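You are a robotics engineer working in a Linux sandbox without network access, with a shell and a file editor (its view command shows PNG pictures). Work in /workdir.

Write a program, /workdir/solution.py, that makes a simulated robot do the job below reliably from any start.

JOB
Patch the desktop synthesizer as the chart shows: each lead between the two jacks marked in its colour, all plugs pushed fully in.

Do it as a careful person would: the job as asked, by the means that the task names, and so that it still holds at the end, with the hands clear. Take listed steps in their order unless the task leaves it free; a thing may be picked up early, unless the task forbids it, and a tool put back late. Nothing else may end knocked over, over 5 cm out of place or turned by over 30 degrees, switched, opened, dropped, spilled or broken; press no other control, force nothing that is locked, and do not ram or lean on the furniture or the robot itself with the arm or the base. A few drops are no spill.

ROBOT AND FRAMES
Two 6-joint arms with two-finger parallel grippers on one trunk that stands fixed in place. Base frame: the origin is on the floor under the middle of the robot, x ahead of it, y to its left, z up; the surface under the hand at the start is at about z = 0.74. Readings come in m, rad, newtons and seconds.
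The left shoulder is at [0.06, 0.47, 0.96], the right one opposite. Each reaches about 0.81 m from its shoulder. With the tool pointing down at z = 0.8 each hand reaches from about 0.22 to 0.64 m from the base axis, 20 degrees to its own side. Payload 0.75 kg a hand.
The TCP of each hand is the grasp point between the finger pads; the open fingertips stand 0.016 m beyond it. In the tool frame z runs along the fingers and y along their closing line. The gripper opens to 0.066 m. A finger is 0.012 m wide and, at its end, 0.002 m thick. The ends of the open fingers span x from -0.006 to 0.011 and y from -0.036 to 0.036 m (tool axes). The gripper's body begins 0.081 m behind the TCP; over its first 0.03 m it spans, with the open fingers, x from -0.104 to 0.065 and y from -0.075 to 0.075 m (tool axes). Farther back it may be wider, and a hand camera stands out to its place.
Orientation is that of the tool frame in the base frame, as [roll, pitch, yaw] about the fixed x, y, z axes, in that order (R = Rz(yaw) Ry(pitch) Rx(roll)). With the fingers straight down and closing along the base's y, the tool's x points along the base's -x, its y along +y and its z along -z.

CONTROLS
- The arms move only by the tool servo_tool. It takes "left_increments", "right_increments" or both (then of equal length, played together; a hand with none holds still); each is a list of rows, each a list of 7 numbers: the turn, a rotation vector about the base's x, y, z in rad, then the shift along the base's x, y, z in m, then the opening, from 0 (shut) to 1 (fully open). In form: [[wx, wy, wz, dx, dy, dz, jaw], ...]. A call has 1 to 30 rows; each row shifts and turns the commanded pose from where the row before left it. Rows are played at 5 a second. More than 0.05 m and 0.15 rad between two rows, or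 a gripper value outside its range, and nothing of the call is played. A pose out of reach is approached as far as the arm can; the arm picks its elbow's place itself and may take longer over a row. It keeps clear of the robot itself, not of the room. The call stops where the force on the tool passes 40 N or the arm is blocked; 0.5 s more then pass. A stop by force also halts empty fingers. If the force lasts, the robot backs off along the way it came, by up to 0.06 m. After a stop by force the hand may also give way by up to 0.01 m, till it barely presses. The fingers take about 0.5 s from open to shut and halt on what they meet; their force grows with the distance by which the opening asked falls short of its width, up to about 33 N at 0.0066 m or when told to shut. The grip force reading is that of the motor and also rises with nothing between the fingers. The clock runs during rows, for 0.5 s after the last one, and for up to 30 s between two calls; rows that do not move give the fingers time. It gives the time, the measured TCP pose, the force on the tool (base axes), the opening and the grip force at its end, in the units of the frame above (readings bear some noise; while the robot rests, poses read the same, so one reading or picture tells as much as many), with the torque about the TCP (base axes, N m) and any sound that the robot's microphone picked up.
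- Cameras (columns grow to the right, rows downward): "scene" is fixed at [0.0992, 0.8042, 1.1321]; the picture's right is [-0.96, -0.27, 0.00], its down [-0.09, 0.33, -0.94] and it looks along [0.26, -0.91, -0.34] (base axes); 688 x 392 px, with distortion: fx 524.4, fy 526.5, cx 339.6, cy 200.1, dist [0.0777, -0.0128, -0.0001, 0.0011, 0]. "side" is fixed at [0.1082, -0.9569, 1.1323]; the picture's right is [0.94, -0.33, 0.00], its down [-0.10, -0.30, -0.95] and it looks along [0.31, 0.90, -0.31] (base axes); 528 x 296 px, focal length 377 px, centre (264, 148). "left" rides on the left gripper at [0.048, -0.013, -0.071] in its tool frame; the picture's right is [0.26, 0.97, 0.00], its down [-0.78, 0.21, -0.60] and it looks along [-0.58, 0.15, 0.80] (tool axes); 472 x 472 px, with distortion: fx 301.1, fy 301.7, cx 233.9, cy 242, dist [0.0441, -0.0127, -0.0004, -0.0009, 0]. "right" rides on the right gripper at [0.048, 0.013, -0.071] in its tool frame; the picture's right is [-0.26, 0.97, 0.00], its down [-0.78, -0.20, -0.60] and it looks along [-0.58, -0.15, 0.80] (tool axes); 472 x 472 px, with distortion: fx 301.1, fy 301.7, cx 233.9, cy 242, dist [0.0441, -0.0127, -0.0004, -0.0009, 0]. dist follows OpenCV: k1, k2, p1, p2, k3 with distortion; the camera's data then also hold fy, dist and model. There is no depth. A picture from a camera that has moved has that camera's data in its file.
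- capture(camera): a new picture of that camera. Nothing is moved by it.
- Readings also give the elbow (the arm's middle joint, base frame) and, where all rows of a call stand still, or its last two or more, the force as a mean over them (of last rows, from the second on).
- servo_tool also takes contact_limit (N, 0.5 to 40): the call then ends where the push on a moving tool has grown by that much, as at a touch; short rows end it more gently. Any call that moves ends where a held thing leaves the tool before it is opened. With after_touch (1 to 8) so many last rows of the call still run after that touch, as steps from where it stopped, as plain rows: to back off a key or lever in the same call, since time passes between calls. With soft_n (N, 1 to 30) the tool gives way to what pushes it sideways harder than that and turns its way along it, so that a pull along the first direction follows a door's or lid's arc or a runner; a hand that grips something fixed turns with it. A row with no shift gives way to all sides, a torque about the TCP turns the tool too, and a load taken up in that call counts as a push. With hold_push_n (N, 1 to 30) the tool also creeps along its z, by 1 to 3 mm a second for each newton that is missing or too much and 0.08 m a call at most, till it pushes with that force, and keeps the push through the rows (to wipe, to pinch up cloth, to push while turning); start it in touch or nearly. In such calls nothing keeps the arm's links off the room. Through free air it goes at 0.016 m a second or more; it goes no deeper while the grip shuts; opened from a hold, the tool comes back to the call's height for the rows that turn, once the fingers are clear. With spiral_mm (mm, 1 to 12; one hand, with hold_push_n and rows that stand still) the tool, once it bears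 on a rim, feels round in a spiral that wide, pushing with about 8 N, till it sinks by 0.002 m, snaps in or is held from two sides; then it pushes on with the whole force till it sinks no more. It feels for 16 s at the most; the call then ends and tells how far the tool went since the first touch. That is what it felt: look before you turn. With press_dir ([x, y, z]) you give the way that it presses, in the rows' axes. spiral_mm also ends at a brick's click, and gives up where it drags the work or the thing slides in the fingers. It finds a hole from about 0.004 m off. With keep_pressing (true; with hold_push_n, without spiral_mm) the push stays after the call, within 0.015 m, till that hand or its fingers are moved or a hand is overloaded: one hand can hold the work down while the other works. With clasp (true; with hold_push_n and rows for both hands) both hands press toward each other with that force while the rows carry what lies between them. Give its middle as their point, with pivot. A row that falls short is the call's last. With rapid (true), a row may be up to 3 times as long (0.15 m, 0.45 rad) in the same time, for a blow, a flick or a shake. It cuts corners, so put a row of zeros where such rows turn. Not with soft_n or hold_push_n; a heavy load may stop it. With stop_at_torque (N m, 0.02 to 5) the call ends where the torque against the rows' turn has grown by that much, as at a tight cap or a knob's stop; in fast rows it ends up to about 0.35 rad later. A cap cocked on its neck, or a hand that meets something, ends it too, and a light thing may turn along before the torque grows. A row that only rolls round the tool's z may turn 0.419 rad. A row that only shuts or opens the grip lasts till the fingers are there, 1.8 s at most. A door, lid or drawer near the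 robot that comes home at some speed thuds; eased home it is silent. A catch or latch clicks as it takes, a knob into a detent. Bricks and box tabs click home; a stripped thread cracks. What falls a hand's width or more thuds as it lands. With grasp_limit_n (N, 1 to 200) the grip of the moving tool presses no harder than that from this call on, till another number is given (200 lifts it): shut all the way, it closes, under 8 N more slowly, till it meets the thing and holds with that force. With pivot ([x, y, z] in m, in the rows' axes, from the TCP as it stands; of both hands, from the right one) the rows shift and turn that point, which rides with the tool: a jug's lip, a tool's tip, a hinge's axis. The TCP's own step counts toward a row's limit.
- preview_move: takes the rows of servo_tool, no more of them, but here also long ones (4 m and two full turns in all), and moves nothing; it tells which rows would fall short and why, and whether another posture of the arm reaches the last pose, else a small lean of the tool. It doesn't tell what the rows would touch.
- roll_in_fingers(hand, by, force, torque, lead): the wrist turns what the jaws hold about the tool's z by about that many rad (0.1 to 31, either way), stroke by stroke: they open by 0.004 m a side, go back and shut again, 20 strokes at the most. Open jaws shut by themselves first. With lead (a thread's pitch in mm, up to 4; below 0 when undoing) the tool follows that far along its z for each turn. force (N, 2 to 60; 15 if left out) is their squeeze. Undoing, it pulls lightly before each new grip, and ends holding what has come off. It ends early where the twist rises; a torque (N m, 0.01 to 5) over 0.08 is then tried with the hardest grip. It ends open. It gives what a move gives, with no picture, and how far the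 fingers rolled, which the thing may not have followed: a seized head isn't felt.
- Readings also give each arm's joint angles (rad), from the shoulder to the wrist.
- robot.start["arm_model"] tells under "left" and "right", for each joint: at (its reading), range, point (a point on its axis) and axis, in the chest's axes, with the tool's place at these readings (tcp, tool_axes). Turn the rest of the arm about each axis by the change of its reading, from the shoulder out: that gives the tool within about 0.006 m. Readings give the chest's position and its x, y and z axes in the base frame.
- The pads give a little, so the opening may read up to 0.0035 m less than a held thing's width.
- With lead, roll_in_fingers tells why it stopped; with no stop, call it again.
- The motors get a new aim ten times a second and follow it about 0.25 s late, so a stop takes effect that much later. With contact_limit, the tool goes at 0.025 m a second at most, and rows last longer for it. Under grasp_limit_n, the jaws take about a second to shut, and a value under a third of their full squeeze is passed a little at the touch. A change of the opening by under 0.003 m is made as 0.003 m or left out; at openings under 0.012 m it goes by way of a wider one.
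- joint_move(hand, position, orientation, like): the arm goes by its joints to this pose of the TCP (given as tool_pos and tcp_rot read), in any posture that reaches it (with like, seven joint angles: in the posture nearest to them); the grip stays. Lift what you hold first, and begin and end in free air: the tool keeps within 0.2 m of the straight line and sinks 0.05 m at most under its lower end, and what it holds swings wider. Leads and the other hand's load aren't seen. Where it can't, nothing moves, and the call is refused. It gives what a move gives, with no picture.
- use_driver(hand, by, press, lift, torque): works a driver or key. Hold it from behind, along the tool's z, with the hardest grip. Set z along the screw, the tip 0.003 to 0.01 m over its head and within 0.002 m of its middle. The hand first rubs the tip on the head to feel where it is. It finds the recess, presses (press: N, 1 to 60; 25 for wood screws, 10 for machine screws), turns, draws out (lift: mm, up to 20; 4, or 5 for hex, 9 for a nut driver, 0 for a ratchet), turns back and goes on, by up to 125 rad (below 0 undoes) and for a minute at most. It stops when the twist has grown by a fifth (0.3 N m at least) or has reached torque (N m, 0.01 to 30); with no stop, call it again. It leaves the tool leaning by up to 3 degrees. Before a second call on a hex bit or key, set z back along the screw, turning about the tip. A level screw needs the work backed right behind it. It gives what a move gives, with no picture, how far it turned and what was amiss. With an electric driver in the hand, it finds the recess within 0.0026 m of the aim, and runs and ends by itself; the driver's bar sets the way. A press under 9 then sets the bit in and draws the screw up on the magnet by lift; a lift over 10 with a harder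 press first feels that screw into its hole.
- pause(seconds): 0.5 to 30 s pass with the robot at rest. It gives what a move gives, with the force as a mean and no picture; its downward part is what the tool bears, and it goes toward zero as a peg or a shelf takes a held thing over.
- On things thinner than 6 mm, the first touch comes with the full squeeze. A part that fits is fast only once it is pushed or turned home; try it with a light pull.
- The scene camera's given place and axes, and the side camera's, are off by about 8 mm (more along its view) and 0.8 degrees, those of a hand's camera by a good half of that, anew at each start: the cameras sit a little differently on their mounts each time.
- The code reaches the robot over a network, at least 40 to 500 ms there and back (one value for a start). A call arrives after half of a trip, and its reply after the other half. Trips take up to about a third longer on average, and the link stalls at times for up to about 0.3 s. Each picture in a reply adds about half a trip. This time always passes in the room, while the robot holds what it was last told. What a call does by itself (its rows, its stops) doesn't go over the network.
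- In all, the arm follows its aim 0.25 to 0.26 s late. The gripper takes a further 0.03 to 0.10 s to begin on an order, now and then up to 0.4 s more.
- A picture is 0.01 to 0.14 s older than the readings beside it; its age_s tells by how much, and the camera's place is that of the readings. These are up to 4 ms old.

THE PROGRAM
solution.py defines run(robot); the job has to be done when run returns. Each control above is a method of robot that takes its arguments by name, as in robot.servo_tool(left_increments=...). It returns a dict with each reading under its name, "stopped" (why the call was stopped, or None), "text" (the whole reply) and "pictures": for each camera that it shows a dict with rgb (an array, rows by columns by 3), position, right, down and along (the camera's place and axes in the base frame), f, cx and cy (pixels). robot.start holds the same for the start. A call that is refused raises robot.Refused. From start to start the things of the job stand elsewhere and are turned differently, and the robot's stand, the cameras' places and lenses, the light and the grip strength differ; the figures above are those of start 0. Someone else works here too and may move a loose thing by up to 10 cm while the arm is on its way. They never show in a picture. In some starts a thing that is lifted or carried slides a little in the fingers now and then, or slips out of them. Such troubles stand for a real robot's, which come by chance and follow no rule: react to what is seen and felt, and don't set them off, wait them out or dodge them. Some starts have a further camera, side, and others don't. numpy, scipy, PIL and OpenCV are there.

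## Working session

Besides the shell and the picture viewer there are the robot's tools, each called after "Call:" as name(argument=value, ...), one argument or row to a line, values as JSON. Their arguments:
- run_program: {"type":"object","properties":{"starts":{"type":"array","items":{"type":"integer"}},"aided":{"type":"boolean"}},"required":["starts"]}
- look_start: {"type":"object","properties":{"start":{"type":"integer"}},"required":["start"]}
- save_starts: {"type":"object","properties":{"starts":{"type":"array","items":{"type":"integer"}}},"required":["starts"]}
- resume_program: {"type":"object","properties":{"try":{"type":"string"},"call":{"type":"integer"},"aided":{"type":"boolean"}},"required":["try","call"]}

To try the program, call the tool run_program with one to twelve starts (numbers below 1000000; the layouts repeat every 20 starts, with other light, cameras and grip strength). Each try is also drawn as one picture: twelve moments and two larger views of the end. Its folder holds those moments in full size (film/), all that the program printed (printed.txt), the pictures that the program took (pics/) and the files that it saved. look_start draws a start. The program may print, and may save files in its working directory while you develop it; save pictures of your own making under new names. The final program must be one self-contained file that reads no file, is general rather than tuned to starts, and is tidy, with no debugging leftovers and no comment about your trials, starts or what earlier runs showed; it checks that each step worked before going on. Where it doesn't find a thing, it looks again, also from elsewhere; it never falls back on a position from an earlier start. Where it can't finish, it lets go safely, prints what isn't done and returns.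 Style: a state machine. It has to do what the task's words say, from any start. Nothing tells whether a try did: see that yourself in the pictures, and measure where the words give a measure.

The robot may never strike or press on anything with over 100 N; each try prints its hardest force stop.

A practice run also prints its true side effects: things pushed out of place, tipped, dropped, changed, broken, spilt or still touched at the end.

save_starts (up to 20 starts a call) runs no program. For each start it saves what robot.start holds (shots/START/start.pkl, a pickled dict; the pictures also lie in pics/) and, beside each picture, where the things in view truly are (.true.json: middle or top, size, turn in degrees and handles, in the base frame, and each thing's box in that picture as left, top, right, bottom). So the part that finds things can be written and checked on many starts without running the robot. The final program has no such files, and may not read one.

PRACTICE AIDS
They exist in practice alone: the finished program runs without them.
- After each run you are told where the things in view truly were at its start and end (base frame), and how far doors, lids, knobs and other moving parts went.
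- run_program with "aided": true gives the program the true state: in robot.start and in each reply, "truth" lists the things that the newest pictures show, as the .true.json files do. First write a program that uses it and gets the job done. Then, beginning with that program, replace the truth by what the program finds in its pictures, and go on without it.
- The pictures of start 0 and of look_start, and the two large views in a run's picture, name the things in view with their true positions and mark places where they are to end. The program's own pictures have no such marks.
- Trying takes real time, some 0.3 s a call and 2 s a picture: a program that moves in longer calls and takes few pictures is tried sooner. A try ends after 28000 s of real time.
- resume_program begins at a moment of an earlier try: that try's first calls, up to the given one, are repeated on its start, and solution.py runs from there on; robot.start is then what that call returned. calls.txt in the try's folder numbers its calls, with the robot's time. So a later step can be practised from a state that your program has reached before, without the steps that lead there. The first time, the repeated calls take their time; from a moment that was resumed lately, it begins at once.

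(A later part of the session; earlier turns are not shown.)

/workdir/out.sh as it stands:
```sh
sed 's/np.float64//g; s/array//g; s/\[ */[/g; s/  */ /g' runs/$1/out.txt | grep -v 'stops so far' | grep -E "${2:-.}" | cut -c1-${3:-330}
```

```bash
cd /workdir; python3 summ.py 026; cat dev.py
```

```text
026_start40 | wh51#3 l <<50 p17 PRINT FAULT ('half', 0)>> <<52 p17 fault>> s8.0 TAKE_AGAIN DRAW_OUT 10N! s-0.3 | wh32#24 lpin1.85 O 10N! s-0.6 | gr31#37 l cwu SWEEP u L 11N! s-0.5 | gr21#50 l c <<221 p62 PRINT FAULT ('drop_over', 3)>> w <<224 p62 the green plug slipped out>> F ltw0.24 14N! s-0.5 | re11#68 l <<281 p78 PRINT FAULT ('drop_high', 4)>> c <<285 p78 the red plug slipped out>> | re01#74 l 19N! s0.9 | re11#85 ltw0.12 10N! s-0.4 | ye41#96 r <<391 p110 PRINT FAULT ('half', 6)>> <<393 p110 fault>> s7.5 TAKE_AGAIN DRAW_OUT 7N! s1.8 | ye02#117 rbar-1.57 O O cwu <<489 p141 PRINT FAULT ('slide_low', 7)>> L NOSNAP DRAW_OUT c <<525 p145 the yellow plug slipped out>> F rpin1.85 O 10N! s-0.2 | or52#146 r 8N! s-0.7 | or42#157 r <<627 p176 PRINT FAULT ('drop_high', 9)>> c <<631 p176 the orange plug slipped out>> F rtw-0.24 cwu c w u 10N! s-0.4 | bl30#180 r cwu 16N! s1.8 | bl12#194 rpin1.57 O L 11N! s-0.3 INSPECT || END 12 t 1376.7 real 2383 

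026_start43 | re01#3 l <<47 p17 PRINT FAULT ('half', 0)>> <<49 p17 fault>> s0.2 <<54 p19 the red plug did not stay in its jack>> | re11#16 l 11N! s-0.2 | re01#27 <<103 p35 the red plug can't be gripped where it lies>> F <<111 p38 the red plug can't be gripped where it lies>> F <<146 p54 no free red plug was found>> F <<157 p58 the red plug can't be gripped where it lies>> | ye41#42 r 11N! s0.3 | ye02#53 rpin1.57 O 9N! s-0.6 | bl30#66 r c <<264 p89 PRINT FAULT ('drop_over', 3)>> w <<278 p97 the blue plug could not be seen over its jack>> LAY | gr21#74 l 11N! s1.1 | gr31#85 ltw0.12 <<338 p111 PRINT FAULT ('drop_high', 4)>> c <<342 p111 the green plug slipped out>> F <<378 p126 no free green plug was found>> F l 11N! s0.0 | bl30#105 r L 11N! s-0.1 | bl12#117 rtw-0.12 <<551 p186 PRINT FAULT ('half', 6)>> <<553 p186 fault>> s6.8 TAKE_AGAIN DRAW_OUT 10N! s-0.2 | wh51#138 l cwu <<617 p203 PRINT FAULT ('slide_low', 7)>> L NOSNAP DRAW_OUT c <<658 p207 the white plug slipped out>> | wh32#150 rpin1.85 O cwu SWEEP u L 9N! s-0.2 | wh51#165 lpin1.57 O 9N! s0.1 | or52#178 r <<810 p254 PRINT FAULT ('drop_high', 9)>> c <<814 p254 the orange plug slipped out>> F rtw-0.12 18N! s0.3 | or42#195 r 7N! s-0.5 INSPECT <<905 p281 PRINT Not done: no red plug is in the jack of column 1, row 2.>> || END 11 t 1731.1 real 2696 

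026_start45 | re01#3 l <<47 p17 PRINT FAULT ('half', 0)>> <<49 p17 fault>> s7.6 TAKE_AGAIN DRAW_OUT 9N! s-0.2 | re11#24 l 10N! s-0.3 | ye41#35 r 8N! s-0.2 | ye02#46 rpin1.85 O c <<190 p58 PRINT FAULT ('drop_over', 3)>> w <<193 p58 the yellow plug slipped out>> F l 10N! s0.2 | bl30#66 r <<244 p72 PRINT FAULT ('drop_high', 4)>> c <<248 p72 the blue plug slipped out>> F r 10N! s-0.2 | bl12#83 rpin1.85 O 9N! s1.3 | gr31#96 l <<383 p114 PRINT FAULT ('half', 6)>> <<385 p114 fault>> s6.5 TAKE_AGAIN DRAW_OUT L 12N! s0.7 | gr21#118 ltw0.24 cwu <<470 p139 PRINT FAULT ('slide_low', 7)>> L NOSNAP DRAW_OUT c <<509 p143 the green plug slipped out>> F rpin-1.85 F <<598 p181 no free green plug was found>> F rbar1.25 <<609 p184 the green plug was missed>> F rtw-0.12 cwu c O O O O O <<682 p209 the green plug could not be taken from the right hand>> LAY <<688 p209 STOP stopped in row 3 (right hand): the force on the tool passed its limit at 61 N (the readings are from afte>> <<688 p209 the right hand was held back: stopped in row 3 (right hand): the force on the tool passed its l>> LAY <<689 p209 STOP stopped in row 20 (right hand): the force on the tool passed its limit at 44 N (the readings are from aft>> <<689 p209 the right hand was held back: stopped in row 20 (right hand): the force on the tool passed its >> LAY <<690 p209 STOP stopped in row 22 (right hand): the force on the tool passed its limit at 40 N (the readings are from aft>> <<690 p209 the right hand was held back: stopped in row 22 (right hand): the force on the tool passed its >> LAY <<692 p209 STOP stopped in row 2 (right hand): the force on the tool passed its limit at 56 N (the readings are from afte>> <<692 p209 the right hand was held back: stopped in row 2 (right hand): the force on the tool passed its l>> LET_GO F r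 F r F r F rpin2.15 F <<868 p287 no free green plug was found>> | wh32#183 l <<879 p290 the white plug was missed>> F l NOSNAP s4.5 <<919 p303 the white plug did not stay in its jack>> F lpin1.85 O NOSNAP s10.1 <<983 p324 the white plug did not stay in its jack>> F <<1020 p340 no free white plug was found>> | wh51#217 <<1052 p354 no free white plug was found>> F <<1084 p368 no free white plug was found>> F <<1116 p382 no free white plug was found>> F <<1148 p396 no free white plug was found>> F <<1182 p411 the white plug can't be gripped where it lies>> | or42#233 r <<1192 p414 STOP stopped in row 6 (right hand): the force on the tool passed its limit at 40 N (the readings are from afte>> <<1192 p414 the right hand was held back: stopped in row 6 (right hand): the force on the tool passed its l>> F r <<1201 p417 STOP stopped in row 5 (right hand): the force on the tool passed its limit at 40 N (the readings are from afte>> <<1201 p417 the right hand was held back: stopped in row 5 (right hand): the force on the tool passed its l>> F rtw-0.12 <<1210 p420 STOP stopped in row 6 (right hand): the force on the tool passed its limit at 40 N (the readings are from afte>> <<1210 p420 the right hand was held back: stopped in row 6 (right hand): the force on the tool passed its l>> F rtw0.12 <<1219 p423 STOP stopped in row 6 (right hand): the force on the tool passed its limit at 40 N (the readings are from afte>> <<1219 p423 the right hand was held back: stopped in row 6 (right hand): the force on the tool passed its l>> F rtw-0.12 <<1228 p426 STOP stopped in row 5 (right hand): the force on the tool passed its limit at 43 N (the readings are from afte>> <<1228 p426 the right hand was held back: stopped in row 5 (right hand): the force on the tool passed its l>> | wh32#258 r F lpin2.15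 F <<1351 p479 the white plug can't be gripped where it lies>> | or52#268 rtw0.12 L L w u L L L w u L L L w u L L L w u <<1475 p524 the step land gets no further>> LAY <<1481 p524 STOP stopped in row 2 (right hand): the force on the tool passed its limit at 46 N (the readings are from afte>> <<1481 p524 the right hand was held back: stopped in row 2 (right hand): the force on the tool passed its l>> LAY <<1482 p524 STOP stopped in row 19 (right hand): the force on the tool passed its limit at 40 N (the readings are from aft>> <<1482 p524 the right hand was held back: stopped in row 19 (right hand): the force on the tool passed its >> LAY <<1483 p524 STOP stopped in row 19 (right hand): the force on the tool passed its limit at 40 N (the readings are from aft>> <<1483 p524 the right hand was held back: stopped in row 19 (right hand): the force on the tool passed its >> LAY <<1484 p524 STOP stopped in row 20 (right hand): the force on the tool passed its limit at 40 N (the readings are from aft>> <<1484 p524 the right hand was held back: stopped in row 20 (right hand): the force on the tool passed its >> LET_GO F r <<1496 p527 STOP stopped in row 5 (right hand): the force on the tool passed its limit at 40 N (the readings are from afte>> <<1496 p527 the right hand was held back: stopped in row 5 (right hand): the force on the tool passed its l>> F r <<1506 p530 STOP stopped in row 6 (right hand): the force on the tool passed its limit at 41 N (the readings are from afte>> <<1506 p530 the right hand was held back: stopped in row 6 (right hand): the force on the tool passed its l>> F r <<1517 p533 STOP stopped in row 6 (right hand): the force on the tool passed its limit at 41 N (the readings are from afte>> <<1517 p533 the right hand was held back: stopped in row 6 (right hand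): the force on the tool passed its l>> F rtw-0.12 <<1527 p536 STOP stopped in row 5 (right hand): the force on the tool passed its limit at 42 N (the readings are from afte>> <<1527 p536 the right hand was held back: stopped in row 5 (right hand): the force on the tool passed its l>> INSPECT <<1540 p540 PRINT Not done: no green plug is in the jack of column 3, row 2.>> <<1540 p540 PRINT Not done: no white plug is in the jack of column 4, row 3.>> <<1540 p540 PRINT Not done: no orange plug is in the jack of column 5, row 3.>> <<1540 p540 PRINT Not done: no white plug is in the jack of column 6, row 2.>> <<1540 p540 PRINT Not done: no orange plug is in the jack of column 6, row 3.>> || END 7 t 2776.3 real 4805 

026_start53 | re01#3 lpin1.85 O <<70 p24 PRINT FAULT ('half', 0)>> <<72 p24 fault>> s7.5 TAKE_AGAIN DRAW_OUT 13N! s-0.3 | re11#26 l 10N! s1.3 | ye41#37 rbar1.25 O O cwu w u L 9N! s-0.2 | ye02#54 rtw-0.24 c <<252 p75 PRINT FAULT ('drop_over', 3)>> w <<255 p75 the yellow plug slipped out>> F lpin1.85 O 10N! s0.1 | bl30#74 r <<328 p95 PRINT FAULT ('drop_high', 4)>> c <<332 p95 the blue plug slipped out>> F r cwu w u L 18N! s1.4 | bl12#93 rpin1.85 O <<407 p118 STOP stopped in row 21 (right hand): the held thing left the tool; the commanded pose is now the measured one>> <<407 p118 the right hand was held back: stopped in row 21 (right hand): the held thing left the tool; the>> F rpin1.57 <<420 p121 the blue plug was missed>> F rpin-1.57 O 11N! s0.6 | gr21#117 lpin1.57 O cwu w u L <<545 p161 PRINT FAULT ('half', 6)>> <<547 p161 fault>> s8.5 TAKE_AGAIN DRAW_OUT 14N! s-0.0 | gr31#142 lpin1.57 O cwu w u <<650 p198 PRINT FAULT ('slide_low', 7)>> L NOSNAP DRAW_OUT c <<683 p202 the green plug slipped out>> F rbar1.57 O O L 14N! s-0.1 | wh32#174 lpin1.85 O 9N! s0.0 | wh51#187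 lpin1.57 O <<835 p247 PRINT FAULT ('drop_high', 9)>> O <<844 p249 the white plug slipped out>> F r L 10N! s0.1 | or52#207 r 11N! s0.3 | or42#218 rtw-0.24 23N! s0.8 INSPECT || END 12 t 1613.0 real 2828 

026_start55 | re01#3 l <<50 p18 PRINT FAULT ('half', 0)>> <<52 p18 fault>> s7.3 TAKE_AGAIN DRAW_OUT 8N! s-0.4 | re11#24 ltw0.12 <<101 p31 STOP stopped in row 6 (left hand): the force on the tool passed its limit at 40 N (the readings are from after>> <<101 p31 the left hand was held back: stopped in row 6 (left hand): the force on the tool passed its lim>> F lpin1.57 O 9N! s1.3 | bl30#42 r 11N! s-0.0 | bl12#53 rpin1.57 O c <<227 p68 PRINT FAULT ('drop_over', 3)>> w <<230 p68 the blue plug slipped out>> F l 10N! s2.3 | gr21#73 l <<279 p82 PRINT FAULT ('drop_high', 4)>> c <<283 p82 the green plug slipped out>> F l 12N! s0.0 | gr31#90 ltw0.12 cwu SWEEP u L 11N! s2.2 | wh51#103 lpin1.85 O <<436 p129 PRINT FAULT ('half', 6)>> <<438 p129 fault>> s8.0 TAKE_AGAIN DRAW_OUT 9N! s-0.0 | wh32#126 l cwu <<501 p146 PRINT FAULT ('slide_low', 7)>> L NOSNAP DRAW_OUT c <<536 p150 the white plug slipped out>> F lpin1.85 O O <<558 p155 STOP stopped in row 4 (left hand): the arm was blocked; the commanded pose is now the measured one>> <<558 p155 the left hand was held back: stopped in row 4 (left hand): the arm was blocked; the commanded p>> LAY F lpin1.85 <<576 p158 the white plug was missed>> F lpin-1.85 O 16N! s0.4 | ye41#165 r cwu w u L 13N! s0.5 | ye02#178 rpin1.85 O <<707 p197 PRINT FAULT ('drop_high', 9)>> O <<719 p201 the yellow plug slipped out>> F <<760 p216 no free yellow plug was found>> F <<793 p231 no free yellow plug was found>> F rtw0.24 F rpin1.57 O 10N! s1.4 | or52#208 rpin1.85 O 11N! s1.7 | or42#221 r L 10N! s0.0 INSPECT || END 12 t 1724.6 real 3093 

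026_start58 | re01#3 l <<50 p17 PRINT FAULT ('half', 0)>> <<52 p17 fault>> s6.7 TAKE_AGAIN DRAW_OUT 9N! s-0.3 | re11#24 ltw0.12 <<105 p30 STOP stopped in row 6 (left hand): the force on the tool passed its limit at 40 N (the readings are from after>> <<105 p30 the left hand was held back: stopped in row 6 (left hand): the force on the tool passed its lim>> F lpin1.57 O L 9N! s1.0 | ye41#43 r 9N! s-0.3 | ye02#54 rpin1.57 O c <<238 p69 PRINT FAULT ('drop_over', 3)>> w <<241 p69 the yellow plug slipped out>> F lpin-1.85 O 21N! s0.6 | bl30#76 r <<321 p89 PRINT FAULT ('drop_high', 4)>> c <<325 p89 the blue plug slipped out>> F r 10N! s0.3 | bl12#93 rpin1.85 O 10N! s0.2 | gr31#106 l L <<477 p137 PRINT FAULT ('half', 6)>> <<479 p137 fault>> s8.7 TAKE_AGAIN DRAW_OUT 15N! s0.7 | gr21#128 ltw0.24 cwu <<551 p155 PRINT FAULT ('slide_low', 7)>> L NOSNAP DRAW_OUT c <<579 p159 the green plug slipped out>> F ltw0.12 11N! s1.1 | wh32#151 lpin1.85 O L 22N! s1.9 | wh51#165 lbar1.25 LAY F lpin1.85 O <<723 p197 PRINT FAULT ('drop_high', 9)>> O <<732 p199 the white plug slipped out>> F r 8N! s-0.0 | or52#188 r L 8N! s0.0 | or42#200 r cwu SWEEP u L 11N! s0.8 INSPECT || END 12 t 1426.1 real 2660 



import pickle as _pk, traceback as _tb, time as _time, functools as _ft, builtins as _bi
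np.set_printoptions(precision=4, suppress=True, linewidth=250)
_OUT=open('out.txt','w'); _CALLS=[]; _PICS=[]; _T=[0]; _STATES=[]; _TAG=['']; _BASE=[0]; _JOB=[None]
def note(*a):
    _bi.print(f'[{_BASE[0]+len(_CALLS)} p{len(_PICS)-1}]',*a,file=_OUT,flush=True)
def print(*a): note('PRINT',*a); _bi.print(*a)
def _mm(v): return (np.asarray(v)*1000).round(1)
class Spy:
    def __init__(s,r): s.r=r; s.start=r.start; s.Refused=r.Refused; s.truth=None
    def __getattr__(s,n):
        def f(**k):
            rep=getattr(s.r,n)(**k); _T[0]=rep.get('time',_T[0])
            _CALLS.append((n,k,{a:b for a,b in rep.items() if a not in('pictures','truth')})); s.last=rep
            if n=='capture': s.raw=rep['pictures'][k['camera']]; s.truth=rep.get('truth')
            if rep.get('stopped'): note('STOP',rep['stopped'])
            ex=[l for l in rep['text'].split('\n') if not l.startswith(('left','right','chest','time','taken','stopped','stops so far'))]
            if n=='servo_tool' and ex: note('TEXT',ex)
            return rep
        return f
def _wrap(owner,name,after):
    g=globals(); old=g[name] if owner is None else getattr(owner,name)
    @_ft.wraps(old)
    def new(*a,**k):
        r=old(*a,**k)
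        try: after(r,*a,**k)
        except Exception: note('DEVERR',_tb.format_exc())
        return r
    g.__setitem__(name,new) if owner is None else setattr(owner,name,new)
def _looked(p,self):
    c=self.calibration; raw=dict(self.robot.raw); raw['rgb']=np.asarray(raw['rgb'],np.uint8)
    _PICS.append(dict(raw=raw,side=self.side,joints=p.joints,opening=p.opening,x=c.x.copy(),cov=c.cov.astype(np.float32),call=_BASE[0]+len(_CALLS),truth=self.robot.truth,tag=_TAG[0],state=len(_STATES)-1))
_wrap(Hand,'look',_looked)
_LAST={}
_wrap(None,'track_panel',lambda r,c,p,*a: _LAST.__setitem__(p.side,r))
def _truth(job,colour,place):
    T=[t for t in (job.hands['left'].robot.truth or []) if t['name']==colour+' patch plug']
    return min(T,key=lambda t:np.linalg.norm(np.array(t['centre'])-place)) if T else None
def _true(job,colour,place):
    t=_truth(job,colour,place); return '' if t is None else f"T{t['centre']} {t.get('tilt','')}"
_FITS=[]
_wrap(None,'fit_held_plug',lambda r,V,*g: _FITS.append([int(v.match(*r)[0]) for v in V[-2:]]))
def _measured(r,job,own=True,least=0):
    s=job.grip.side; rings=''.join(f"{len(_LAST[k])}{'+' if job.jack in _LAST[k] else '-'}" for k in (s,OTHER[s])); Rz=rot_z(job.way.azimuth); h=job.held; pose=job.hand.pose()
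    t=_truth(job,h.colour,placed(h.middle,pose)); w=pose[1]@h.axis
    note('  meas',rings,_FITS,len(job.views),*(('tip',_mm(job.tip()@Rz),'tilt',np.degrees(w@Rz)[:2].round(1)) if own else ()),'held',round(np.degrees(swing_of(h)),1),_mm([(PAD-h.middle)@h.axis,(h.middle-PAD)@np.cross([0,1,0],h.axis),h.middle[1]]),'' if t is None else f"T{t.get('tilt')}/{np.degrees(np.arccos(-w[2])):.0f}"); _FITS.clear()
_wrap(Job,'measure',_measured)
def _desc(c,p): return f"{_mm(c.to_panel(p.middle)).round(0)} yaw{np.degrees(np.arctan2(p.axis[1],p.axis[0])):.0f} dip{np.degrees(np.arcsin(-p.axis[2])):.0f}"
def _lying(r,V,m,a):
    job=_JOB[0]
    if len(V)==1 and _TAG[0]!='pick': return
    pass; t=_truth(job,job.colour,r[0][0])
    note('  lying',[int(v.match(*r)[0]) for v in V],_desc(job.calibration,Plug('',r[0][0],r[1][0])),'moved',_mm(r[0][0]-m),'' if t is None else f"err{_mm(r[0][0]+0.0025*r[1][0]*0-t['centre']).round(0)} Tdip{90-t.get('tilt',90)}")
_wrap(None,'fit_lying_plug',_lying)
_wrap(None,'standing_plug',lambda r,V,c,ring: note('  standing',_JOB[0].jack,_mm(r[0].middle[2]-PANEL_Z-BARREL_HALF),np.int32(r[1]),_true(_JOB[0],c,ring)))
_wrap(None,'read_chart',lambda r,*a: note('  chart',len(r)))
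_wrap(None,'cable_at',lambda r,*a: r is None or note('  cable',r.round(2)))
_RES=[]
def _followed(r,h,aims,learn=1.0):
    if len(aims)==5 and np.allclose(aims[0],aims[1]): _RES.append(str(_mm(h.read_pose()[0]-forward(h.side,aims[-1])[0])))
_wrap(Hand,'follow',_followed)
_wrap(Hand,'settle',lambda r,*a: (note('  settle',*_RES),_RES.clear()))
_wrap(Hand,'set_jaw',lambda r,h,w: w==0 and note('  shut',h.side,h.opening,h.reading('ft_force')))
_wrap(None,'best_meeting',lambda m,G,T,held,*a: note('  meeting axis',(m.pose[1]@held.axis).round(2),m.grip.swing,round(np.degrees(m.roll)),G.posture(m.pose).round(1),T.posture(taking_pose(held,m.pose,m.grip,m.roll)).round(1)))
_wrap(None,'laying_place',lambda p,h,*a: note('  lay at',_desc(h.calibration,p)))
_STEPS=[]
def _stepped(r,p,d):
    pos,rot=p.hand.read_pose(); Rz=rot_z(azimuth_of(rot))
    _STEPS.append(f"{p.depth*1000:.1f}/{p.force:.0f}({(((pos-p.start[0])@Rz)[0]*1000):.1f},{(((pos-p.start[0])@Rz)[1]*1000):.1f})"+('!' if 'snap' in p.heard else ''))
_wrap(Push,'take_stock',_stepped)
def _freeze(x):
    if isinstance(x,tuple) and hasattr(x,'_fields'): return ('NT',type(x).__name__,[_freeze(v) for v in x])
    if isinstance(x,Counter): return ('CT',dict(x))
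    if isinstance(x,dict): return ('D',[(_freeze(k),_freeze(v)) for k,v in x.items()])
    if isinstance(x,list): return ('L',[_freeze(v) for v in x])
    if isinstance(x,set): return ('S',[_freeze(v) for v in x])
    if isinstance(x,tuple): return ('T',[_freeze(v) for v in x])
    return ('V',x.copy() if isinstance(x,np.ndarray) else x)
def _thaw(x):
    k=x[0]
    if k=='NT': return globals()[x[1]](*[_thaw(v) for v in x[2]])
    if k=='CT': return Counter(x[1])
    if k=='D': return {_thaw(a):_thaw(b) for a,b in x[1]}
    if k in 'LTS': return dict(L=list,T=tuple,S=set)[k](_thaw(v) for v in x[1])
    return x[1]
def _snapshot(job):
    return dict(job=_freeze({k:v for k,v in job.__dict__.items() if k not in('hands','calibration','troubles','readings','views','push','pictures','survey')}),cal=_freeze(job.calibration.__dict__),
        hands={s:_freeze({k:v for k,v in h.__dict__.items() if k not in('robot','calibration','readings')}) for s,h in job.hands.items()},
        readings={k:v for k,v in job.hands['left'].readings.items() if k not in('pictures','truth','arm_model')})
def _restore(job,S):
    job.__dict__.update(_thaw(S['job'])); job.calibration.__dict__.update(_thaw(S['cal']))
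    for s,h in job.hands.items(): h.__dict__.update(_thaw(S['hands'][s]))
    job.hands['left'].readings.update(S['readings'])
    if job.plug is not None:
        for v in job.lying.values():
            for k,p in enumerate(v):
                if np.allclose(p.middle,job.plug.middle): job.plug=p
class _Halt(BaseException): pass
def _state(name):
    old=getattr(Job,name)
    @_ft.wraps(old)
    def new(job):
        _TAG[0]=name; _STATES.append(dict(name=name,call=_BASE[0]+len(_CALLS),time=_T[0],**_snapshot(job)))
        if HALT(job,name): raise _Halt
        info=''
        if name=='find': info=f"{job.patch[job.jack]} {job.jack} {job.way.side} az{job.way.azimuth:.1f} t{_T[0]:.0f}"
        if name=='pick': info=f"{job.grip.side} at{job.grip.at} sw{job.grip.swing} tw{job.grip.twist} for {job.way.side} az{job.way.azimuth:.1f}"
        if name in('watch','line_up'): info=f"az{job.way.azimuth:.1f}"
        if name not in('plan_grip','choose'): note(f'#{len(_STATES)-1}',name,info)
        try: return old(job)
        finally:
            if _STEPS: note('  push',' '.join(_STEPS)); _STEPS.clear()
    setattr(Job,name,new)
for _n in 'survey study_chart choose find plan_grip pick lay offer take_over carry watch line_up sweep land press draw_out release check take_again inspect recover let_go finish'.split():
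    if hasattr(Job,_n): _state(_n)
RESUME=None
def HALT(job,name): return False
def run(robot):
    robot=Spy(robot); t0=_time.time()
    if RESUME:
        L=_pk.load(open(f'/workdir/runs/{RESUME[0]}/states.pkl','rb')); S=L['states'][RESUME[1]]; robot.start=L['start']; _BASE[0]=S['call']
    job=_JOB[0]=Job(robot)
    if RESUME: _restore(job,S); job.survey=getattr(job,RESUME[2] if len(RESUME)>2 else S['name'])
    try: job.run()
    except _Halt: note('HALT')
    except Exception: note(_tb.format_exc()); _bi.print(_tb.format_exc())
    note('END',len(job.seated),'t',_T[0],'real',round(_time.time()-t0))
    _pk.dump(dict(start=robot.start,states=_STATES),open('states.pkl','wb'))
    _pk.dump(dict(start=robot.start,calls=_CALLS,pics=_PICS,states=_STATES,mounts=job.calibration.mounts),open('log.pkl','wb'))
```

```bash
cd /workdir; cat src/n_plan.py; cat lib.py draw.py show.py
```

```text
# --------------------------------------------------------------------------
# Choosing grips, ways in and the order of work
# --------------------------------------------------------------------------

# at: where along the plug the fingers close; swing: the angle from the fingers to its axis, toward the camera.
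Grip = namedtuple("Grip", "side at swing twist")
WayIn = namedtuple("WayIn", "side azimuth cost blockers")

ON_BARREL, ON_PIN = -0.005, 0.021
PICK_OPENING, RELEASE_OPENING = 0.03, 0.022
# With this swing a plug can be taken from the mat, the hand leaning over its cable, and be put in upright.
SWING = 0.86
PASSING_COST = 2.5


def held_with(grip, colour=None):
    """The plug in tool axes, as a grip is meant to hold it."""
    axis = np.array([np.sin(grip.swing), 0.0, np.cos(grip.swing)])
    return Plug(colour, PAD - grip.at * axis, axis)


def swing_of(held):
    return np.arctan2(held.axis[0], held.axis[2])


def gripped_width(grip):
    return 2 * (PIN_RADIUS if grip.at == ON_PIN else BARREL_RADIUS)


def pose_on(plug, grip, roll=0.0, level=None):
    """Tool pose of a grip on a plug; the closing line is rolled about the plug from a given one, or from level."""
    axis = rot_z(grip.twist) @ plug.axis
    closing = turn(roll * axis) @ (np.sign(grip.swing) * unit(np.cross(axis, UP)) if level is None else level)
    rot = np.column_stack([np.cross(closing, axis), closing, axis]) @ rot_y(-grip.swing)
    return plug.middle + grip.at * plug.axis - rot @ PAD, rot


def pick_pose(calibration, plug, grip):
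    """Tool pose of a grip on a lying plug, with the fingertips just clear of what it lies on."""
    pose = pose_on(plug, grip)
    lowest = placed(finger_points(PICK_OPENING), pose)[:, 2].min()
    return shifted(pose, max(0.0, floor_under(calibration, plug.middle) + 0.001 - lowest) * UP)


def pick_cost(hand, plug, grip, seated):
    """How awkward it is to take or lay a plug with this grip; infinite if it can't be done."""
    pose = pick_pose(hand.calibration, plug, grip)
    q = hand.posture(pose)
    if q is None or hand.posture(shifted(pose, 0.03 * UP)) is None:
        return np.inf
    body = placed(BODY_POINTS, pose)
    body = min(room_gap(hand.calibration, body, seated), body[:, 2].min() - MAT_Z)
    fingers = room_gap(hand.calibration, placed(finger_points(PICK_OPENING), shifted(pose, 0.008 * UP)), seated)
    if body < 0.006 or fingers < 0.002:
        return np.inf
    return hand.strain(q) + np.exp((0.006 - body) / 0.006) + np.exp((0.002 - fingers) / 0.005) + 20 * grip.twist ** 2


def is_ready(grip, side):
    """Whether a plug held with this grip can be put in by the hand of this side."""
    return grip[:3] == (side, ON_BARREL, SWING)


def is_passed(grip, side):
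    """Whether it gets there from hand to hand: that hand always takes the barrel, the other one the pin."""
    return not is_ready(grip, side) and (grip.side == side) == (grip.at == ON_BARREL)


def grip_choices(hands, plug, side, seated):
    """The grips by which a lying plug can come to be put in by the hand of this side, each with its cost."""
    other = OTHER[side]
    choices = [(0.0, Grip(side, ON_BARREL, SWING, twist)) for twist in (0.0, 0.12, -0.12, 0.24, -0.24)]
    for sign in (1, -1):
        choices += [(PASSING_COST + abs(swing - 1.85), Grip(other, ON_PIN, sign * swing, 0.0)) for swing in (1.57, 1.85, 2.15)]
        for swing in (0.95, 1.25, 1.57, 1.9):
            choices += [(2 * PASSING_COST + abs(swing - 1.25), Grip(side, ON_BARREL, sign * swing, 0.0)),
                        (4 * PASSING_COST + abs(swing - 1.25), Grip(other, ON_BARREL, sign * swing, 0.0))]
    choices = [(cost + pick_cost(hands[grip.side], plug, grip, seated), grip) for cost, grip in choices]
    return [(cost, grip) for cost, grip in choices if cost < np.inf]


def upright_pose(held, tip, azimuth):
    """Tool pose that has a held plug upright, with its pin's tip at a place."""
    rot = leaning(azimuth, swing_of(held))
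    return tip - rot @ (held.middle + PIN_TIP * held.axis), rot


def ways_in(hand, jack, held):
    """Every way for a hand to bring a plug into a jack, with the jacks whose plugs would be in the way."""
    ways, calibration = [], hand.calibration
    for azimuth in INWARD[hand.side] * np.arange(-0.6, 2.0, 0.1):
        home = upright_pose(held, calibration.jack(jack) - HOME_DEPTH * UP, azimuth)
        postures = [hand.posture(pose) for pose in (home, shifted(home, 0.04 * UP))]
        if any(q is None for q in postures) or near_platform(drawn_back(home, 0.025)):
            continue
        body, fingers = placed(BODY_POINTS, home), placed(finger_points(RELEASE_OPENING), home)
        gap = room_gap(calibration, body)
        if gap < 0.005 or room_gap(calibration, fingers) < 0.002:
            continue
        between_fingers = placed(SHUT_FINGERS * [1, 0, 1], home)
        gaps = post_gaps(calibration.to_panel(np.vstack([body, fingers, between_fingers])), JACKS, BARREL_RADIUS, SEATED_HEIGHT)
        blockers = {other: 3 * np.exp((0.003 - gap) / 0.003) for other, gap in zip(JACKS, gaps) if other != jack}
        bend = min(q[4] for q in postures)
        cost = 2 * hand.strain(postures[0]) + ((bend - 0.6) / 0.4) ** 2 + np.exp((0.005 - gap) / 0.006) + 0.6 * abs(azimuth)
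        ways.append(WayIn(hand.side, azimuth, cost, blockers))
    return ways


def next_jack(calibration, ways, patch, seated, lying):
    """The jack to fill next, so that the whole rest of the job goes most easily.

    ways holds the ways into each jack that is still to be filled. A lead that is begun is best
    finished at once, and leads that lie nearer the synthesizer are best taken before those beyond.
    """
    jacks = list(ways)
    stages = np.arange(2 ** len(jacks))
    filled = {jack: np.full(len(stages), jack in seated) for jack in patch}
    filled.update({jack: (stages >> k) % 2 == 1 for k, jack in enumerate(jacks)})
    ends_in = {colour: sum(1 * filled[jack] for jack in patch if patch[jack] == colour) for colour in COLOURS}
    across = {colour: np.mean([calibration.to_panel(plug.middle)[1] for plug in plugs]) for colour, plugs in lying.items() if plugs}
    costs = []
    for jack in jacks:
        colour = patch[jack]
        cost = np.min([way.cost + sum(way.blockers[other] * filled[other] for other in patch if other != jack)
                       for way in ways[jack]], axis=0)
        for other in set(COLOURS) - {colour}:
            cost += 1.0 * (ends_in[other] == 1)
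            if colour in across and other in across and 0 < across[other] / across[colour] < 1:
                cost += 0.3 * (ends_in[other] == 0)
        if colour in across:
            cost += 1.0 * (ends_in[colour] == 0) * abs(across[colour] - grid_place(jack)[1])
        costs.append(cost)
    rest = np.zeros(len(stages))
    for stage in stages[-2::-1]:
        totals = [np.inf if stage >> k & 1 else cost[stage] + rest[stage | 1 << k] for k, cost in enumerate(costs)]
        rest[stage] = min(totals)
    return jacks[int(np.argmin(totals))]


# --------------------------------------------------------------------------
# Choosing where the hands meet, watch and lay down
# --------------------------------------------------------------------------

Meeting = namedtuple("Meeting", "pose grip roll")   # the giver's pose, and how the taker grips
STAND_OFF = 0.035


def taking_pose(held, giver_pose, grip, roll):
    """Tool pose of a grip on a plug that the other hand holds."""
    plug = Plug(held.colour, placed(held.middle, giver_pose), giver_pose[1] @ held.axis)
    return pose_on(plug, grip, roll, giver_pose[1][:, 1])


def taking_gaps(held, grip, roll):
    """How far the taker's fingertips, and the rest of it, stay from the hand that gives a plug."""
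    pose, fingers = taking_pose(held, (np.zeros(3), np.eye(3)), grip, roll), finger_points(RELEASE_OPENING)
    taker_body, taker_fingers = placed(BODY_POINTS, pose), placed(fingers, pose)
    return (cdist(taker_fingers, fingers).min(),
            min(cdist(taker_body, np.vstack([BODY_POINTS, fingers])).min(), cdist(taker_fingers, BODY_POINTS).min()))


def takings(held, giver_grip):
    """The grips with which the other hand can take a held plug without touching the giver: (cost, grip, roll)."""
    side = OTHER[giver_grip.side]
    grips = ([Grip(side, ON_BARREL, SWING, 0.0)] if giver_grip.at == ON_PIN
             else [Grip(side, ON_PIN, swing, 0.0) for swing in (1.85, -1.85, 2.15, -2.15)])
    found = []
    for grip, roll in itertools.product(grips, np.arange(-np.pi, np.pi, np.pi / 12)):
        tips, bodies = taking_gaps(held, grip, roll)
        if abs(np.sin(roll)) > 0.6 and tips > 0.003 and bodies > 0.03:
            found.append((np.cos(roll) ** 2 + 2 * np.exp((0.005 - tips) / 0.003) + np.exp((0.03 - bodies) / 0.015), grip, roll))
    return found


def best_meeting(giver, taker, held, giver_grip, anchor):
    """Where to pass a plug from hand to hand, in the air before the synthesizer; anchor is the lead's other end."""

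    def effort(hand, pose):
        q = hand.posture(pose)
        if q is None or placed(BODY_POINTS, pose)[:, 2].min() < TRAVEL_Z - 0.03:
            return np.inf
        return hand.strain(q) + 0.15 * np.abs(q - hand.joints)[3:].sum()

    offers = []
    for y, azimuth, lean, spin in itertools.product((-0.06, 0.0, 0.06), np.arange(0.3, 2.2, 0.45), np.arange(0.2, 1.3, 0.25),
                                                    np.arange(-np.pi, np.pi, np.pi / 8)):
        middle = np.array([max(giver.calibration.centre[0] - 0.11, 0.29), y, TRAVEL_Z + 0.01])
        rot = leaning(INWARD[giver.side] * azimuth, lean) @ rot_z(spin)
        pose = middle - rot @ held.middle, rot
        cable = 1 + rot @ held.axis @ unit(anchor - middle + 0.3 * UP) + np.exp((np.linalg.norm(anchor - middle) - 0.33) / 0.04)
        offers.append((effort(giver, pose) + cable, pose))
    least, best, options = np.inf, None, takings(held, giver_grip)
    for offer, pose in sorted(offers, key=lambda entry: entry[0]):
        for cost, grip, roll in options:
            if offer + cost < least:
                taking = taking_pose(held, pose, grip, roll)
                cost += offer + (effort(taker, taking) + effort(taker, drawn_back(taking, 3 * STAND_OFF))) / 2
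                if cost < least:
                    least, best = cost, Meeting(pose, grip, roll)
    if best is None:
        raise Trouble(f"there is no way to pass the {held.colour} plug to the {taker.side} hand")
    return best


def laying_place(hand, grip, colour, anchor, seated, avoid):
    """Where to lay a held plug on the mat: in the open, within its cable's reach, and away from the places to avoid."""
    calibration = hand.calibration
    spots = [(-0.115, y) for y in np.arange(-0.3, 0.31, 0.03)] + [(x, y) for x in (-0.06, 0.0) for y in (-0.28, -0.23, 0.23, 0.28)]
    best = (np.inf, None)
    for spot, yaw in itertools.product(spots, np.arange(-np.pi, np.pi, np.pi / 8)):
        laid = Plug(colour, calibration.from_panel([*spot, LYING_Z - PANEL_Z]), heading(yaw))
        span = np.linalg.norm(anchor - laid.middle)
        crowding = sum(4 * np.exp(-(np.linalg.norm(place - laid.middle) / 0.06) ** 2) for place in avoid)
        cost = crowding + np.exp((span - 0.3) / 0.015) + unit(anchor - laid.middle) @ laid.axis - 4 * min(abs(spot[1]), 0.23)
        if cost < best[0]:
            best = min(best, (cost + pick_cost(hand, laid, grip, seated), laid), key=lambda entry: entry[0])
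    if best[1] is None:
        raise Trouble(f"there is no place to lay the {colour} plug")
    return best[1]


def orbit_pose(hand, plug, seated):
    """A pose from which a hand that looks at a plug sees it from another side; None if there is none."""
    calibration, (pos, rot) = hand.calibration, hand.pose()
    views = []
    for angle in (0.6, -0.6, 0.4, -0.4):
        change = turn(angle * unit(plug.axis * [1, 1, 0]))
        pose = plug.middle + change @ (pos - plug.middle), change @ rot
        q = hand.posture(pose)
        if q is not None and room_gap(calibration, placed(np.vstack([BODY_POINTS, finger_points(FULL_OPENING)]), pose), seated) > 0.01:
            sight = np.linspace(plug.middle, placed(calibration.camera_in_tool(hand.side)[0], pose), 40)
            views.append((hand.strain(q) - 3 * abs(angle) + 3 * (room_gap(calibration, sight, seated) < 0.005), angle, pose))
    return min(views)[2] if views else None


def sight_gap(calibration, eye, target, seated):
    """How near a line of sight passes to the seated plugs."""
    return min(post_gaps(calibration.to_panel(np.linspace(target, eye, 40)), seated, BARREL_RADIUS, 0.04), default=1.0)


def watch_poses(watcher, holder_pose, holder_q, jack, seated):
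    """Poses from which one hand sees from the side how the other meets a jack, the best first."""
    calibration, ring = watcher.calibration, watcher.calibration.jack(jack)
    facing, inward = azimuth_of(holder_pose[1]), INWARD[watcher.side]
    views = []
    for angle, lean, distance in itertools.product(np.arange(1.2, 2.55, 0.1), (0.45, 0.6, 0.75, 0.9), (0.18, 0.21, 0.24, 0.28, 0.33)):
        pose = watcher.pose_to_see(ring + 0.015 * UP, leaning(facing + inward * angle, lean), distance)
        q = watcher.posture(pose)
        if q is None:
            continue
        apart = arms_gap(watcher.side, q, holder_q)
        if apart < 0.04 or room_gap(calibration, placed(np.vstack([BODY_POINTS, finger_points(FULL_OPENING)]), pose)) < 0.045:
            continue
        eye = placed(calibration.camera_in_tool(watcher.side)[0], pose)
        hidden = np.clip(1 - sight_gap(calibration, eye, ring, seated) / 0.014, 0, 1)
        views.append((watcher.strain(q) + 4 * hidden + ((angle - 1.95) / 0.35) ** 2 + ((lean - 0.75) / 0.3) ** 2 + distance / 0.08, angle, pose))
    views.sort(key=lambda view: view[0])
    unlike = []
    for _, angle, pose in views:
        if all(abs(angle - other) > 0.15 for other, _ in unlike):
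            unlike.append((angle, pose))
    return [pose for _, pose in unlike]
import glob,pickle
for _f in sorted(glob.glob('/workdir/src/[a-y]_*.py')): exec(compile(open(_f).read(),_f,'exec'))
np.set_printoptions(precision=4, suppress=True, linewidth=170)
from mont import mont
def rpy(r): return Rotation.from_euler('xyz', r).as_matrix()
def q6(r,side): return np.delete(np.array(r[side+'_joint angles']),2)
def mounts_of(st):
    m={}
    for side in SIDES:
        p=Picture(st['pictures'][side]); R=rpy(st[side+'_tcp_rot']); m[side]=(R.T@(p.pos-st[side+'_tool_pos']),R.T@p.rot)
    return m
def pic_of(cal,raw,r,side):
    p=Picture(raw,side,q6(r,side),r[side+'_opening']); cal.moved(side,p.joints); return cal.place(p)
def load(run):
    return pickle.load(open(glob.glob(f'/workdir/runs/{run}*/log.pkl')[0] if not run.endswith('/') else f'/workdir/runs/{run}log.pkl','rb'))
def replay(L,i):
    d=L['pics'][i]; cal=Calibration(mounts_of(L['start']) if 'mounts' not in L else L['mounts']); cal.x=d['x'].copy(); cal.cov=d['cov'].astype(float)
    return cal,cal.place(Picture(d['raw'],d['side'],d['joints'],d['opening']))
exec(open('/workdir/draw.py').read())
def crop(P,centre,half_mm=32,size=260,outl=None,ring=None,gamma=.7):
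    c=P.pixels(centre); h=half_mm/1000/np.linalg.norm(centre-P.pos)*301*1.05; sc=size/(2*h)
    M=np.array([[sc,0,size/2-c[0]*sc],[0,sc,size/2-c[1]*sc]]); im=cv2.warpAffine(((P.rgb[...,::-1]/255)**gamma*255).astype(np.uint8),M,(size,size),flags=cv2.INTER_CUBIC)
    def dots(p,col):
        for u in np.reshape(p,(-1,2))@M[:,:2].T+M[:,2]: cv2.circle(im,(int(round(u[0])),int(round(u[1]))),1,col,-1)
    if outl is not None: dots(P.pixels(plug_outline(outl[0][None],outl[1][None],P.pos)[0][0]),(255,255,0)); dots(P.pixels(outl[0]+PIN_TIP*outl[1]),(255,0,255))
    if ring is not None: dots(P.pixels(ring+RING_RADIUS*np.array([heading(a) for a in np.arange(0,6.28,.6)])),(0,255,255))
    return im
def thaw(x):
    k=x[0]
    if k=='NT': return globals()[x[1]](*[thaw(v) for v in x[2]])
    if k=='CT': return Counter(x[1])
    if k=='D': return {thaw(a):thaw(b) for a,b in x[1]}
    if k in 'LTS': return dict(L=list,T=tuple,S=set)[k](thaw(v) for v in x[1])
    return x[1]
def state_of(L,i): return thaw(L['states'][L['pics'][i]['state']]['job'])
def pair_of(L,i):
    J=state_of(L,i); cal,B=replay(L,i+1); A=cal.place(replay(L,i)[1]); track_panel(cal,B,[j for j in JACKS if j not in J['seated']]); cal.place(A); return J,cal,A,B
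from lib import *
import sys
L=load(sys.argv[1]); I=[int(a) for a in sys.argv[4:]]
ims=[]
for i in I:
    im=np.ascontiguousarray(L['pics'][i]['raw']['rgb'][:,:,::-1]).astype(np.uint8); cv2.putText(im,f"{i} {L['pics'][i]['tag']}",(5,im.shape[0]-8),0,.7,(255,0,255),2); ims.append(im)
mont(ims,'v/a.png',int(sys.argv[2]),float(sys.argv[3]))
```

```bash
cd /workdir; sh out.sh 026_start45 . 260 | awk -F'[][ ]' '$2>=595 && $2<=720'; ls runs/026_start45 runs/026_start45/film
```

```text
[598 p181] PRINT Trouble: no free green plug was found
[598 p181] #134 recover 
[600 p181] #136 find green (2, 1) right az0.4 t1046
[604 p183] lying [60, 48] [-13. 14. 21.] yaw-133 dip39 moved [-11.9 4.2 14.8] err[-2. 4. 8.] Tdip29
[604 p183] lying [45, 0] [102. -82. -38.] yaw-8 dip1 moved [-11.8 3.2 4.6] err[107. -53. -47.] Tdip90
[604 p183] lying [45, 0] [102. -82. -38.] yaw-8 dip1 moved [-11.7 3.5 4.2] err[107. -53. -47.] Tdip90
[604 p183] #138 pick right at-0.005 sw1.25 tw0.0 for right az0.4
[606 p184] lying [49] [-13. 13. 20.] yaw-133 dip39 moved [-0.3 -0.7 -0.5] err[-2. 3. 8.] Tdip29
[606 p184] lying [38] [-12. 12. 22.] yaw-151 dip40 moved [-0.9 3.6 0.9] err[-1. 2. 9.] Tdip29
[607 p184] settle [0.1 -1.2 0. ]
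[608 p184] settle [0.5 0.1 0.1]
[609 p184] shut right 0.0 [-2.9 -4.3 2.5]
[609 p184] PRINT Trouble: the green plug was missed
[609 p184] #139 recover 
[611 p184] #141 find green (2, 1) right az0.4 t1066
[615 p186] lying [41, 45] [-5. 13. 14.] yaw-141 dip34 moved [-4.6 0.6 8. ] err[5. 1. 3.] Tdip28
[615 p186] lying [41, 45] [-5. 13. 14.] yaw-141 dip34 moved [-4.8 0.5 8.4] err[5. 1. 3.] Tdip28
[615 p186] lying [39, 34] [72. -48. -13.] yaw170 dip-20 moved [-28.3 10.9 27.9] err[76. -21. -23.] Tdip90
[619 p188] lying [60, 43] [-8. 15. 17.] yaw34 dip-20 moved [-9.9 4.2 11.7] err[2. 3. 5.] Tdip28
[619 p188] lying [60, 43] [-8. 15. 17.] yaw34 dip-21 moved [-9.7 4.2 11.6] err[2. 3. 5.] Tdip28
[619 p188] #143 pick right at-0.005 sw0.86 tw-0.12 for right az0.4
[622 p189] lying [43] [-7. 13. 17.] yaw41 dip-20 moved [0.9 -1.3 0. ] err[3. 2. 5.] Tdip28
[622 p189] lying [46] [-8. 13. 17.] yaw41 dip-20 moved [0.3 0.7 0.2] err[2. 2. 6.] Tdip28
[623 p189] settle [-0.5 -3.1 -1.4]
[625 p189] settle [1.4 0.4 2.8] [-0.8 0. -1. ]
[626 p189] shut right 0.0104 [-3.5 -3.8 4.4]
[627 p189] #144 carry 
[629 p189] #145 watch az0.4
[632 p191] meas 1+4+ [[11, 20]] 0 tip [-1.4 -0.9 23.2] tilt [-2.7 -0.7] held 49.3 [-5. 0. 0.] T177/3
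[635 p193] meas 1+2+ [[21, 10]] 0 tip [-2.1 -1. 22.1] tilt [-2.8 -0.7] held 49.3 [-5. 0. 0.] T177/3
[638 p195] meas 1+2+ [[18, 20]] 2 tip [0.4 -1.4 32. ] tilt [4.4 -0.9] held 42.1 [5.3 0.4 -0.4] T177/4
[641 p197] meas 1+1- [[14, 16]] 2 tip [0.4 -1.5 31.7] tilt [4.3 -0.9] held 42.1 [5.3 0.4 -0.4] T177/4
[641 p197] #146 line_up az0.4
[642 p197] #147 carry 
[642 p197] #148 offer 
[643 p197] meeting axis [-0.33 0.85 -0.4 ] -1.85 -90 [1. 0.5 1.4 0.3 0.6 1.7] [0.6 0.5 1.6 1.1 1.3 1.9]
[644 p197] #149 take_over 
[649 p199] meas 0-0- [[29]] 0 held 42.1 [5.3 0.4 -0.4] T112/62
[650 p199] #150 offer 
[651 p199] meeting axis [-0.33 0.85 -0.4 ] -1.85 -90 [1. 0.5 1.4 0.3 0.6 1.7] [0.6 0.5 1.6 1.1 1.3 1.9]
[652 p199] #151 take_over 
[657 p201] meas 0-0- [[26]] 0 held 42.1 [5.3 0.4 -0.4] T109/66
[658 p201] #152 offer 
[659 p201] meeting axis [-0.54 0.84 -0.05] 2.15 90 [0.9 0.5 1.5 1.2 0.7 0.8] [0.6 0.4 1.9 1.3 1.1 -1. ]
[660 p201] #153 take_over 
[664 p203] meas 0-0- [[28]] 0 held 42.1 [5.3 0.4 -0.4] T86/89
[665 p203] #154 offer 
[666 p203] meeting axis [-0.68 0.7 -0.22] 2.15 90 [0.9 0.5 1.5 1.2 0.7 0.4] [0.7 0.2 2.1 1.6 0.6 -1.3]
[667 p203] #155 take_over 
[671 p205] meas 0-0- [[34]] 0 held 42.1 [5.3 0.4 -0.4] T98/78
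[672 p205] #156 offer 
[673 p205] meeting axis [-0.68 0.7 -0.22] -2.15 -90 [0.9 0.5 1.5 1.2 0.7 0.4] [0.7 0.2 2.1 1.6 0.6 1.8]
[674 p205] #157 take_over 
[679 p207] meas 0-0- [[46]] 1 held 47.0 [-10.2 -10.6 0.1] T98/81
[682 p209] meas 0-0- [[25]] 0 held 47.0 [-10.2 -10.6 0.1] T98/81
[682 p209] PRINT Trouble: the green plug could not be taken from the right hand
[682 p209] #158 recover 
[684 p209] #159 lay 
[685 p209] lay at [-115. -150. -36.] yaw-68 dip-0
[688 p209] STOP stopped in row 3 (right hand): the force on the tool passed its limit at 61 N (the readings are from after the stop); the commanded pose is now the measured one
[688 p209] PRINT Trouble: the right hand was held back: stopped in row 3 (right hand): the force on the tool passed its limit at 61 N (the readings are from after the stop); the commanded pose is now the measured one
[688 p209] #160 recover 
[688 p209] #161 lay 
[688 p209] lay at [-115. -150. -36.] yaw-45 dip-0
[689 p209] STOP stopped in row 20 (right hand): the force on the tool passed its limit at 44 N (the readings are from after the stop); the commanded pose is now the measured one
[689 p209] PRINT Trouble: the right hand was held back: stopped in row 20 (right hand): the force on the tool passed its limit at 44 N (the readings are from after the stop); the commanded pose is now the measured one
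[689 p209] #162 recover 
[689 p209] #163 lay 
[689 p209] lay at [-115. -150. -36.] yaw-68 dip-0
[690 p209] STOP stopped in row 22 (right hand): the force on the tool passed its limit at 40 N (the readings are from after the stop); the commanded pose is now the measured one
[690 p209] PRINT Trouble: the right hand was held back: stopped in row 22 (right hand): the force on the tool passed its limit at 40 N (the readings are from after the stop); the commanded pose is now the measured one
[690 p209] #164 recover 
[690 p209] #165 lay 
[690 p209] lay at [-115. -150. -36.] yaw-90 dip-0
[692 p209] STOP stopped in row 2 (right hand): the force on the tool passed its limit at 56 N (the readings are from after the stop); the commanded pose is now the measured one
[692 p209] PRINT Trouble: the right hand was held back: stopped in row 2 (right hand): the force on the tool passed its limit at 56 N (the readings are from after the stop); the commanded pose is now the measured one
[692 p209] #166 let_go 
[695 p209] #168 find green (2, 1) right az0.4 t1275
[710 p216] lying [38, 12] [-100. -108. -36.] yaw-16 dip1 moved [0.1 0.1 0.5] err[22. -5. -48.] Tdip89
[710 p216] lying [48, 23] [-68. -108. -36.] yaw-159 dip-5 moved [-1.5 -1.1 -0.7] err[54. -4. -48.] Tdip89
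[710 p216] lying [51, 19] [-60. -103. -34.] yaw27 dip21 moved [0.1 -0.3 -0.7] err[62. 1. -46.] Tdip89
runs/026_start45:
calls.txt
film
film.png
log.pkl
out.txt
pics
printed.txt
solution.py
states.pkl

runs/026_start45/film:
00_0s.png
01_56s.png
02_142s.png
03_235s.png
04_369s.png
05_712s.png
06_878s.png
07_1211s.png
08_1490s.png
09_1836s.png
10_2507s.png
11_2776s.png
```

```bash
cd /workdir; python3 show.py 026_start45/ 4 0.8 183 184 189 190 191 199 207 208 209 210 211 212
```

```text
(no output)
```

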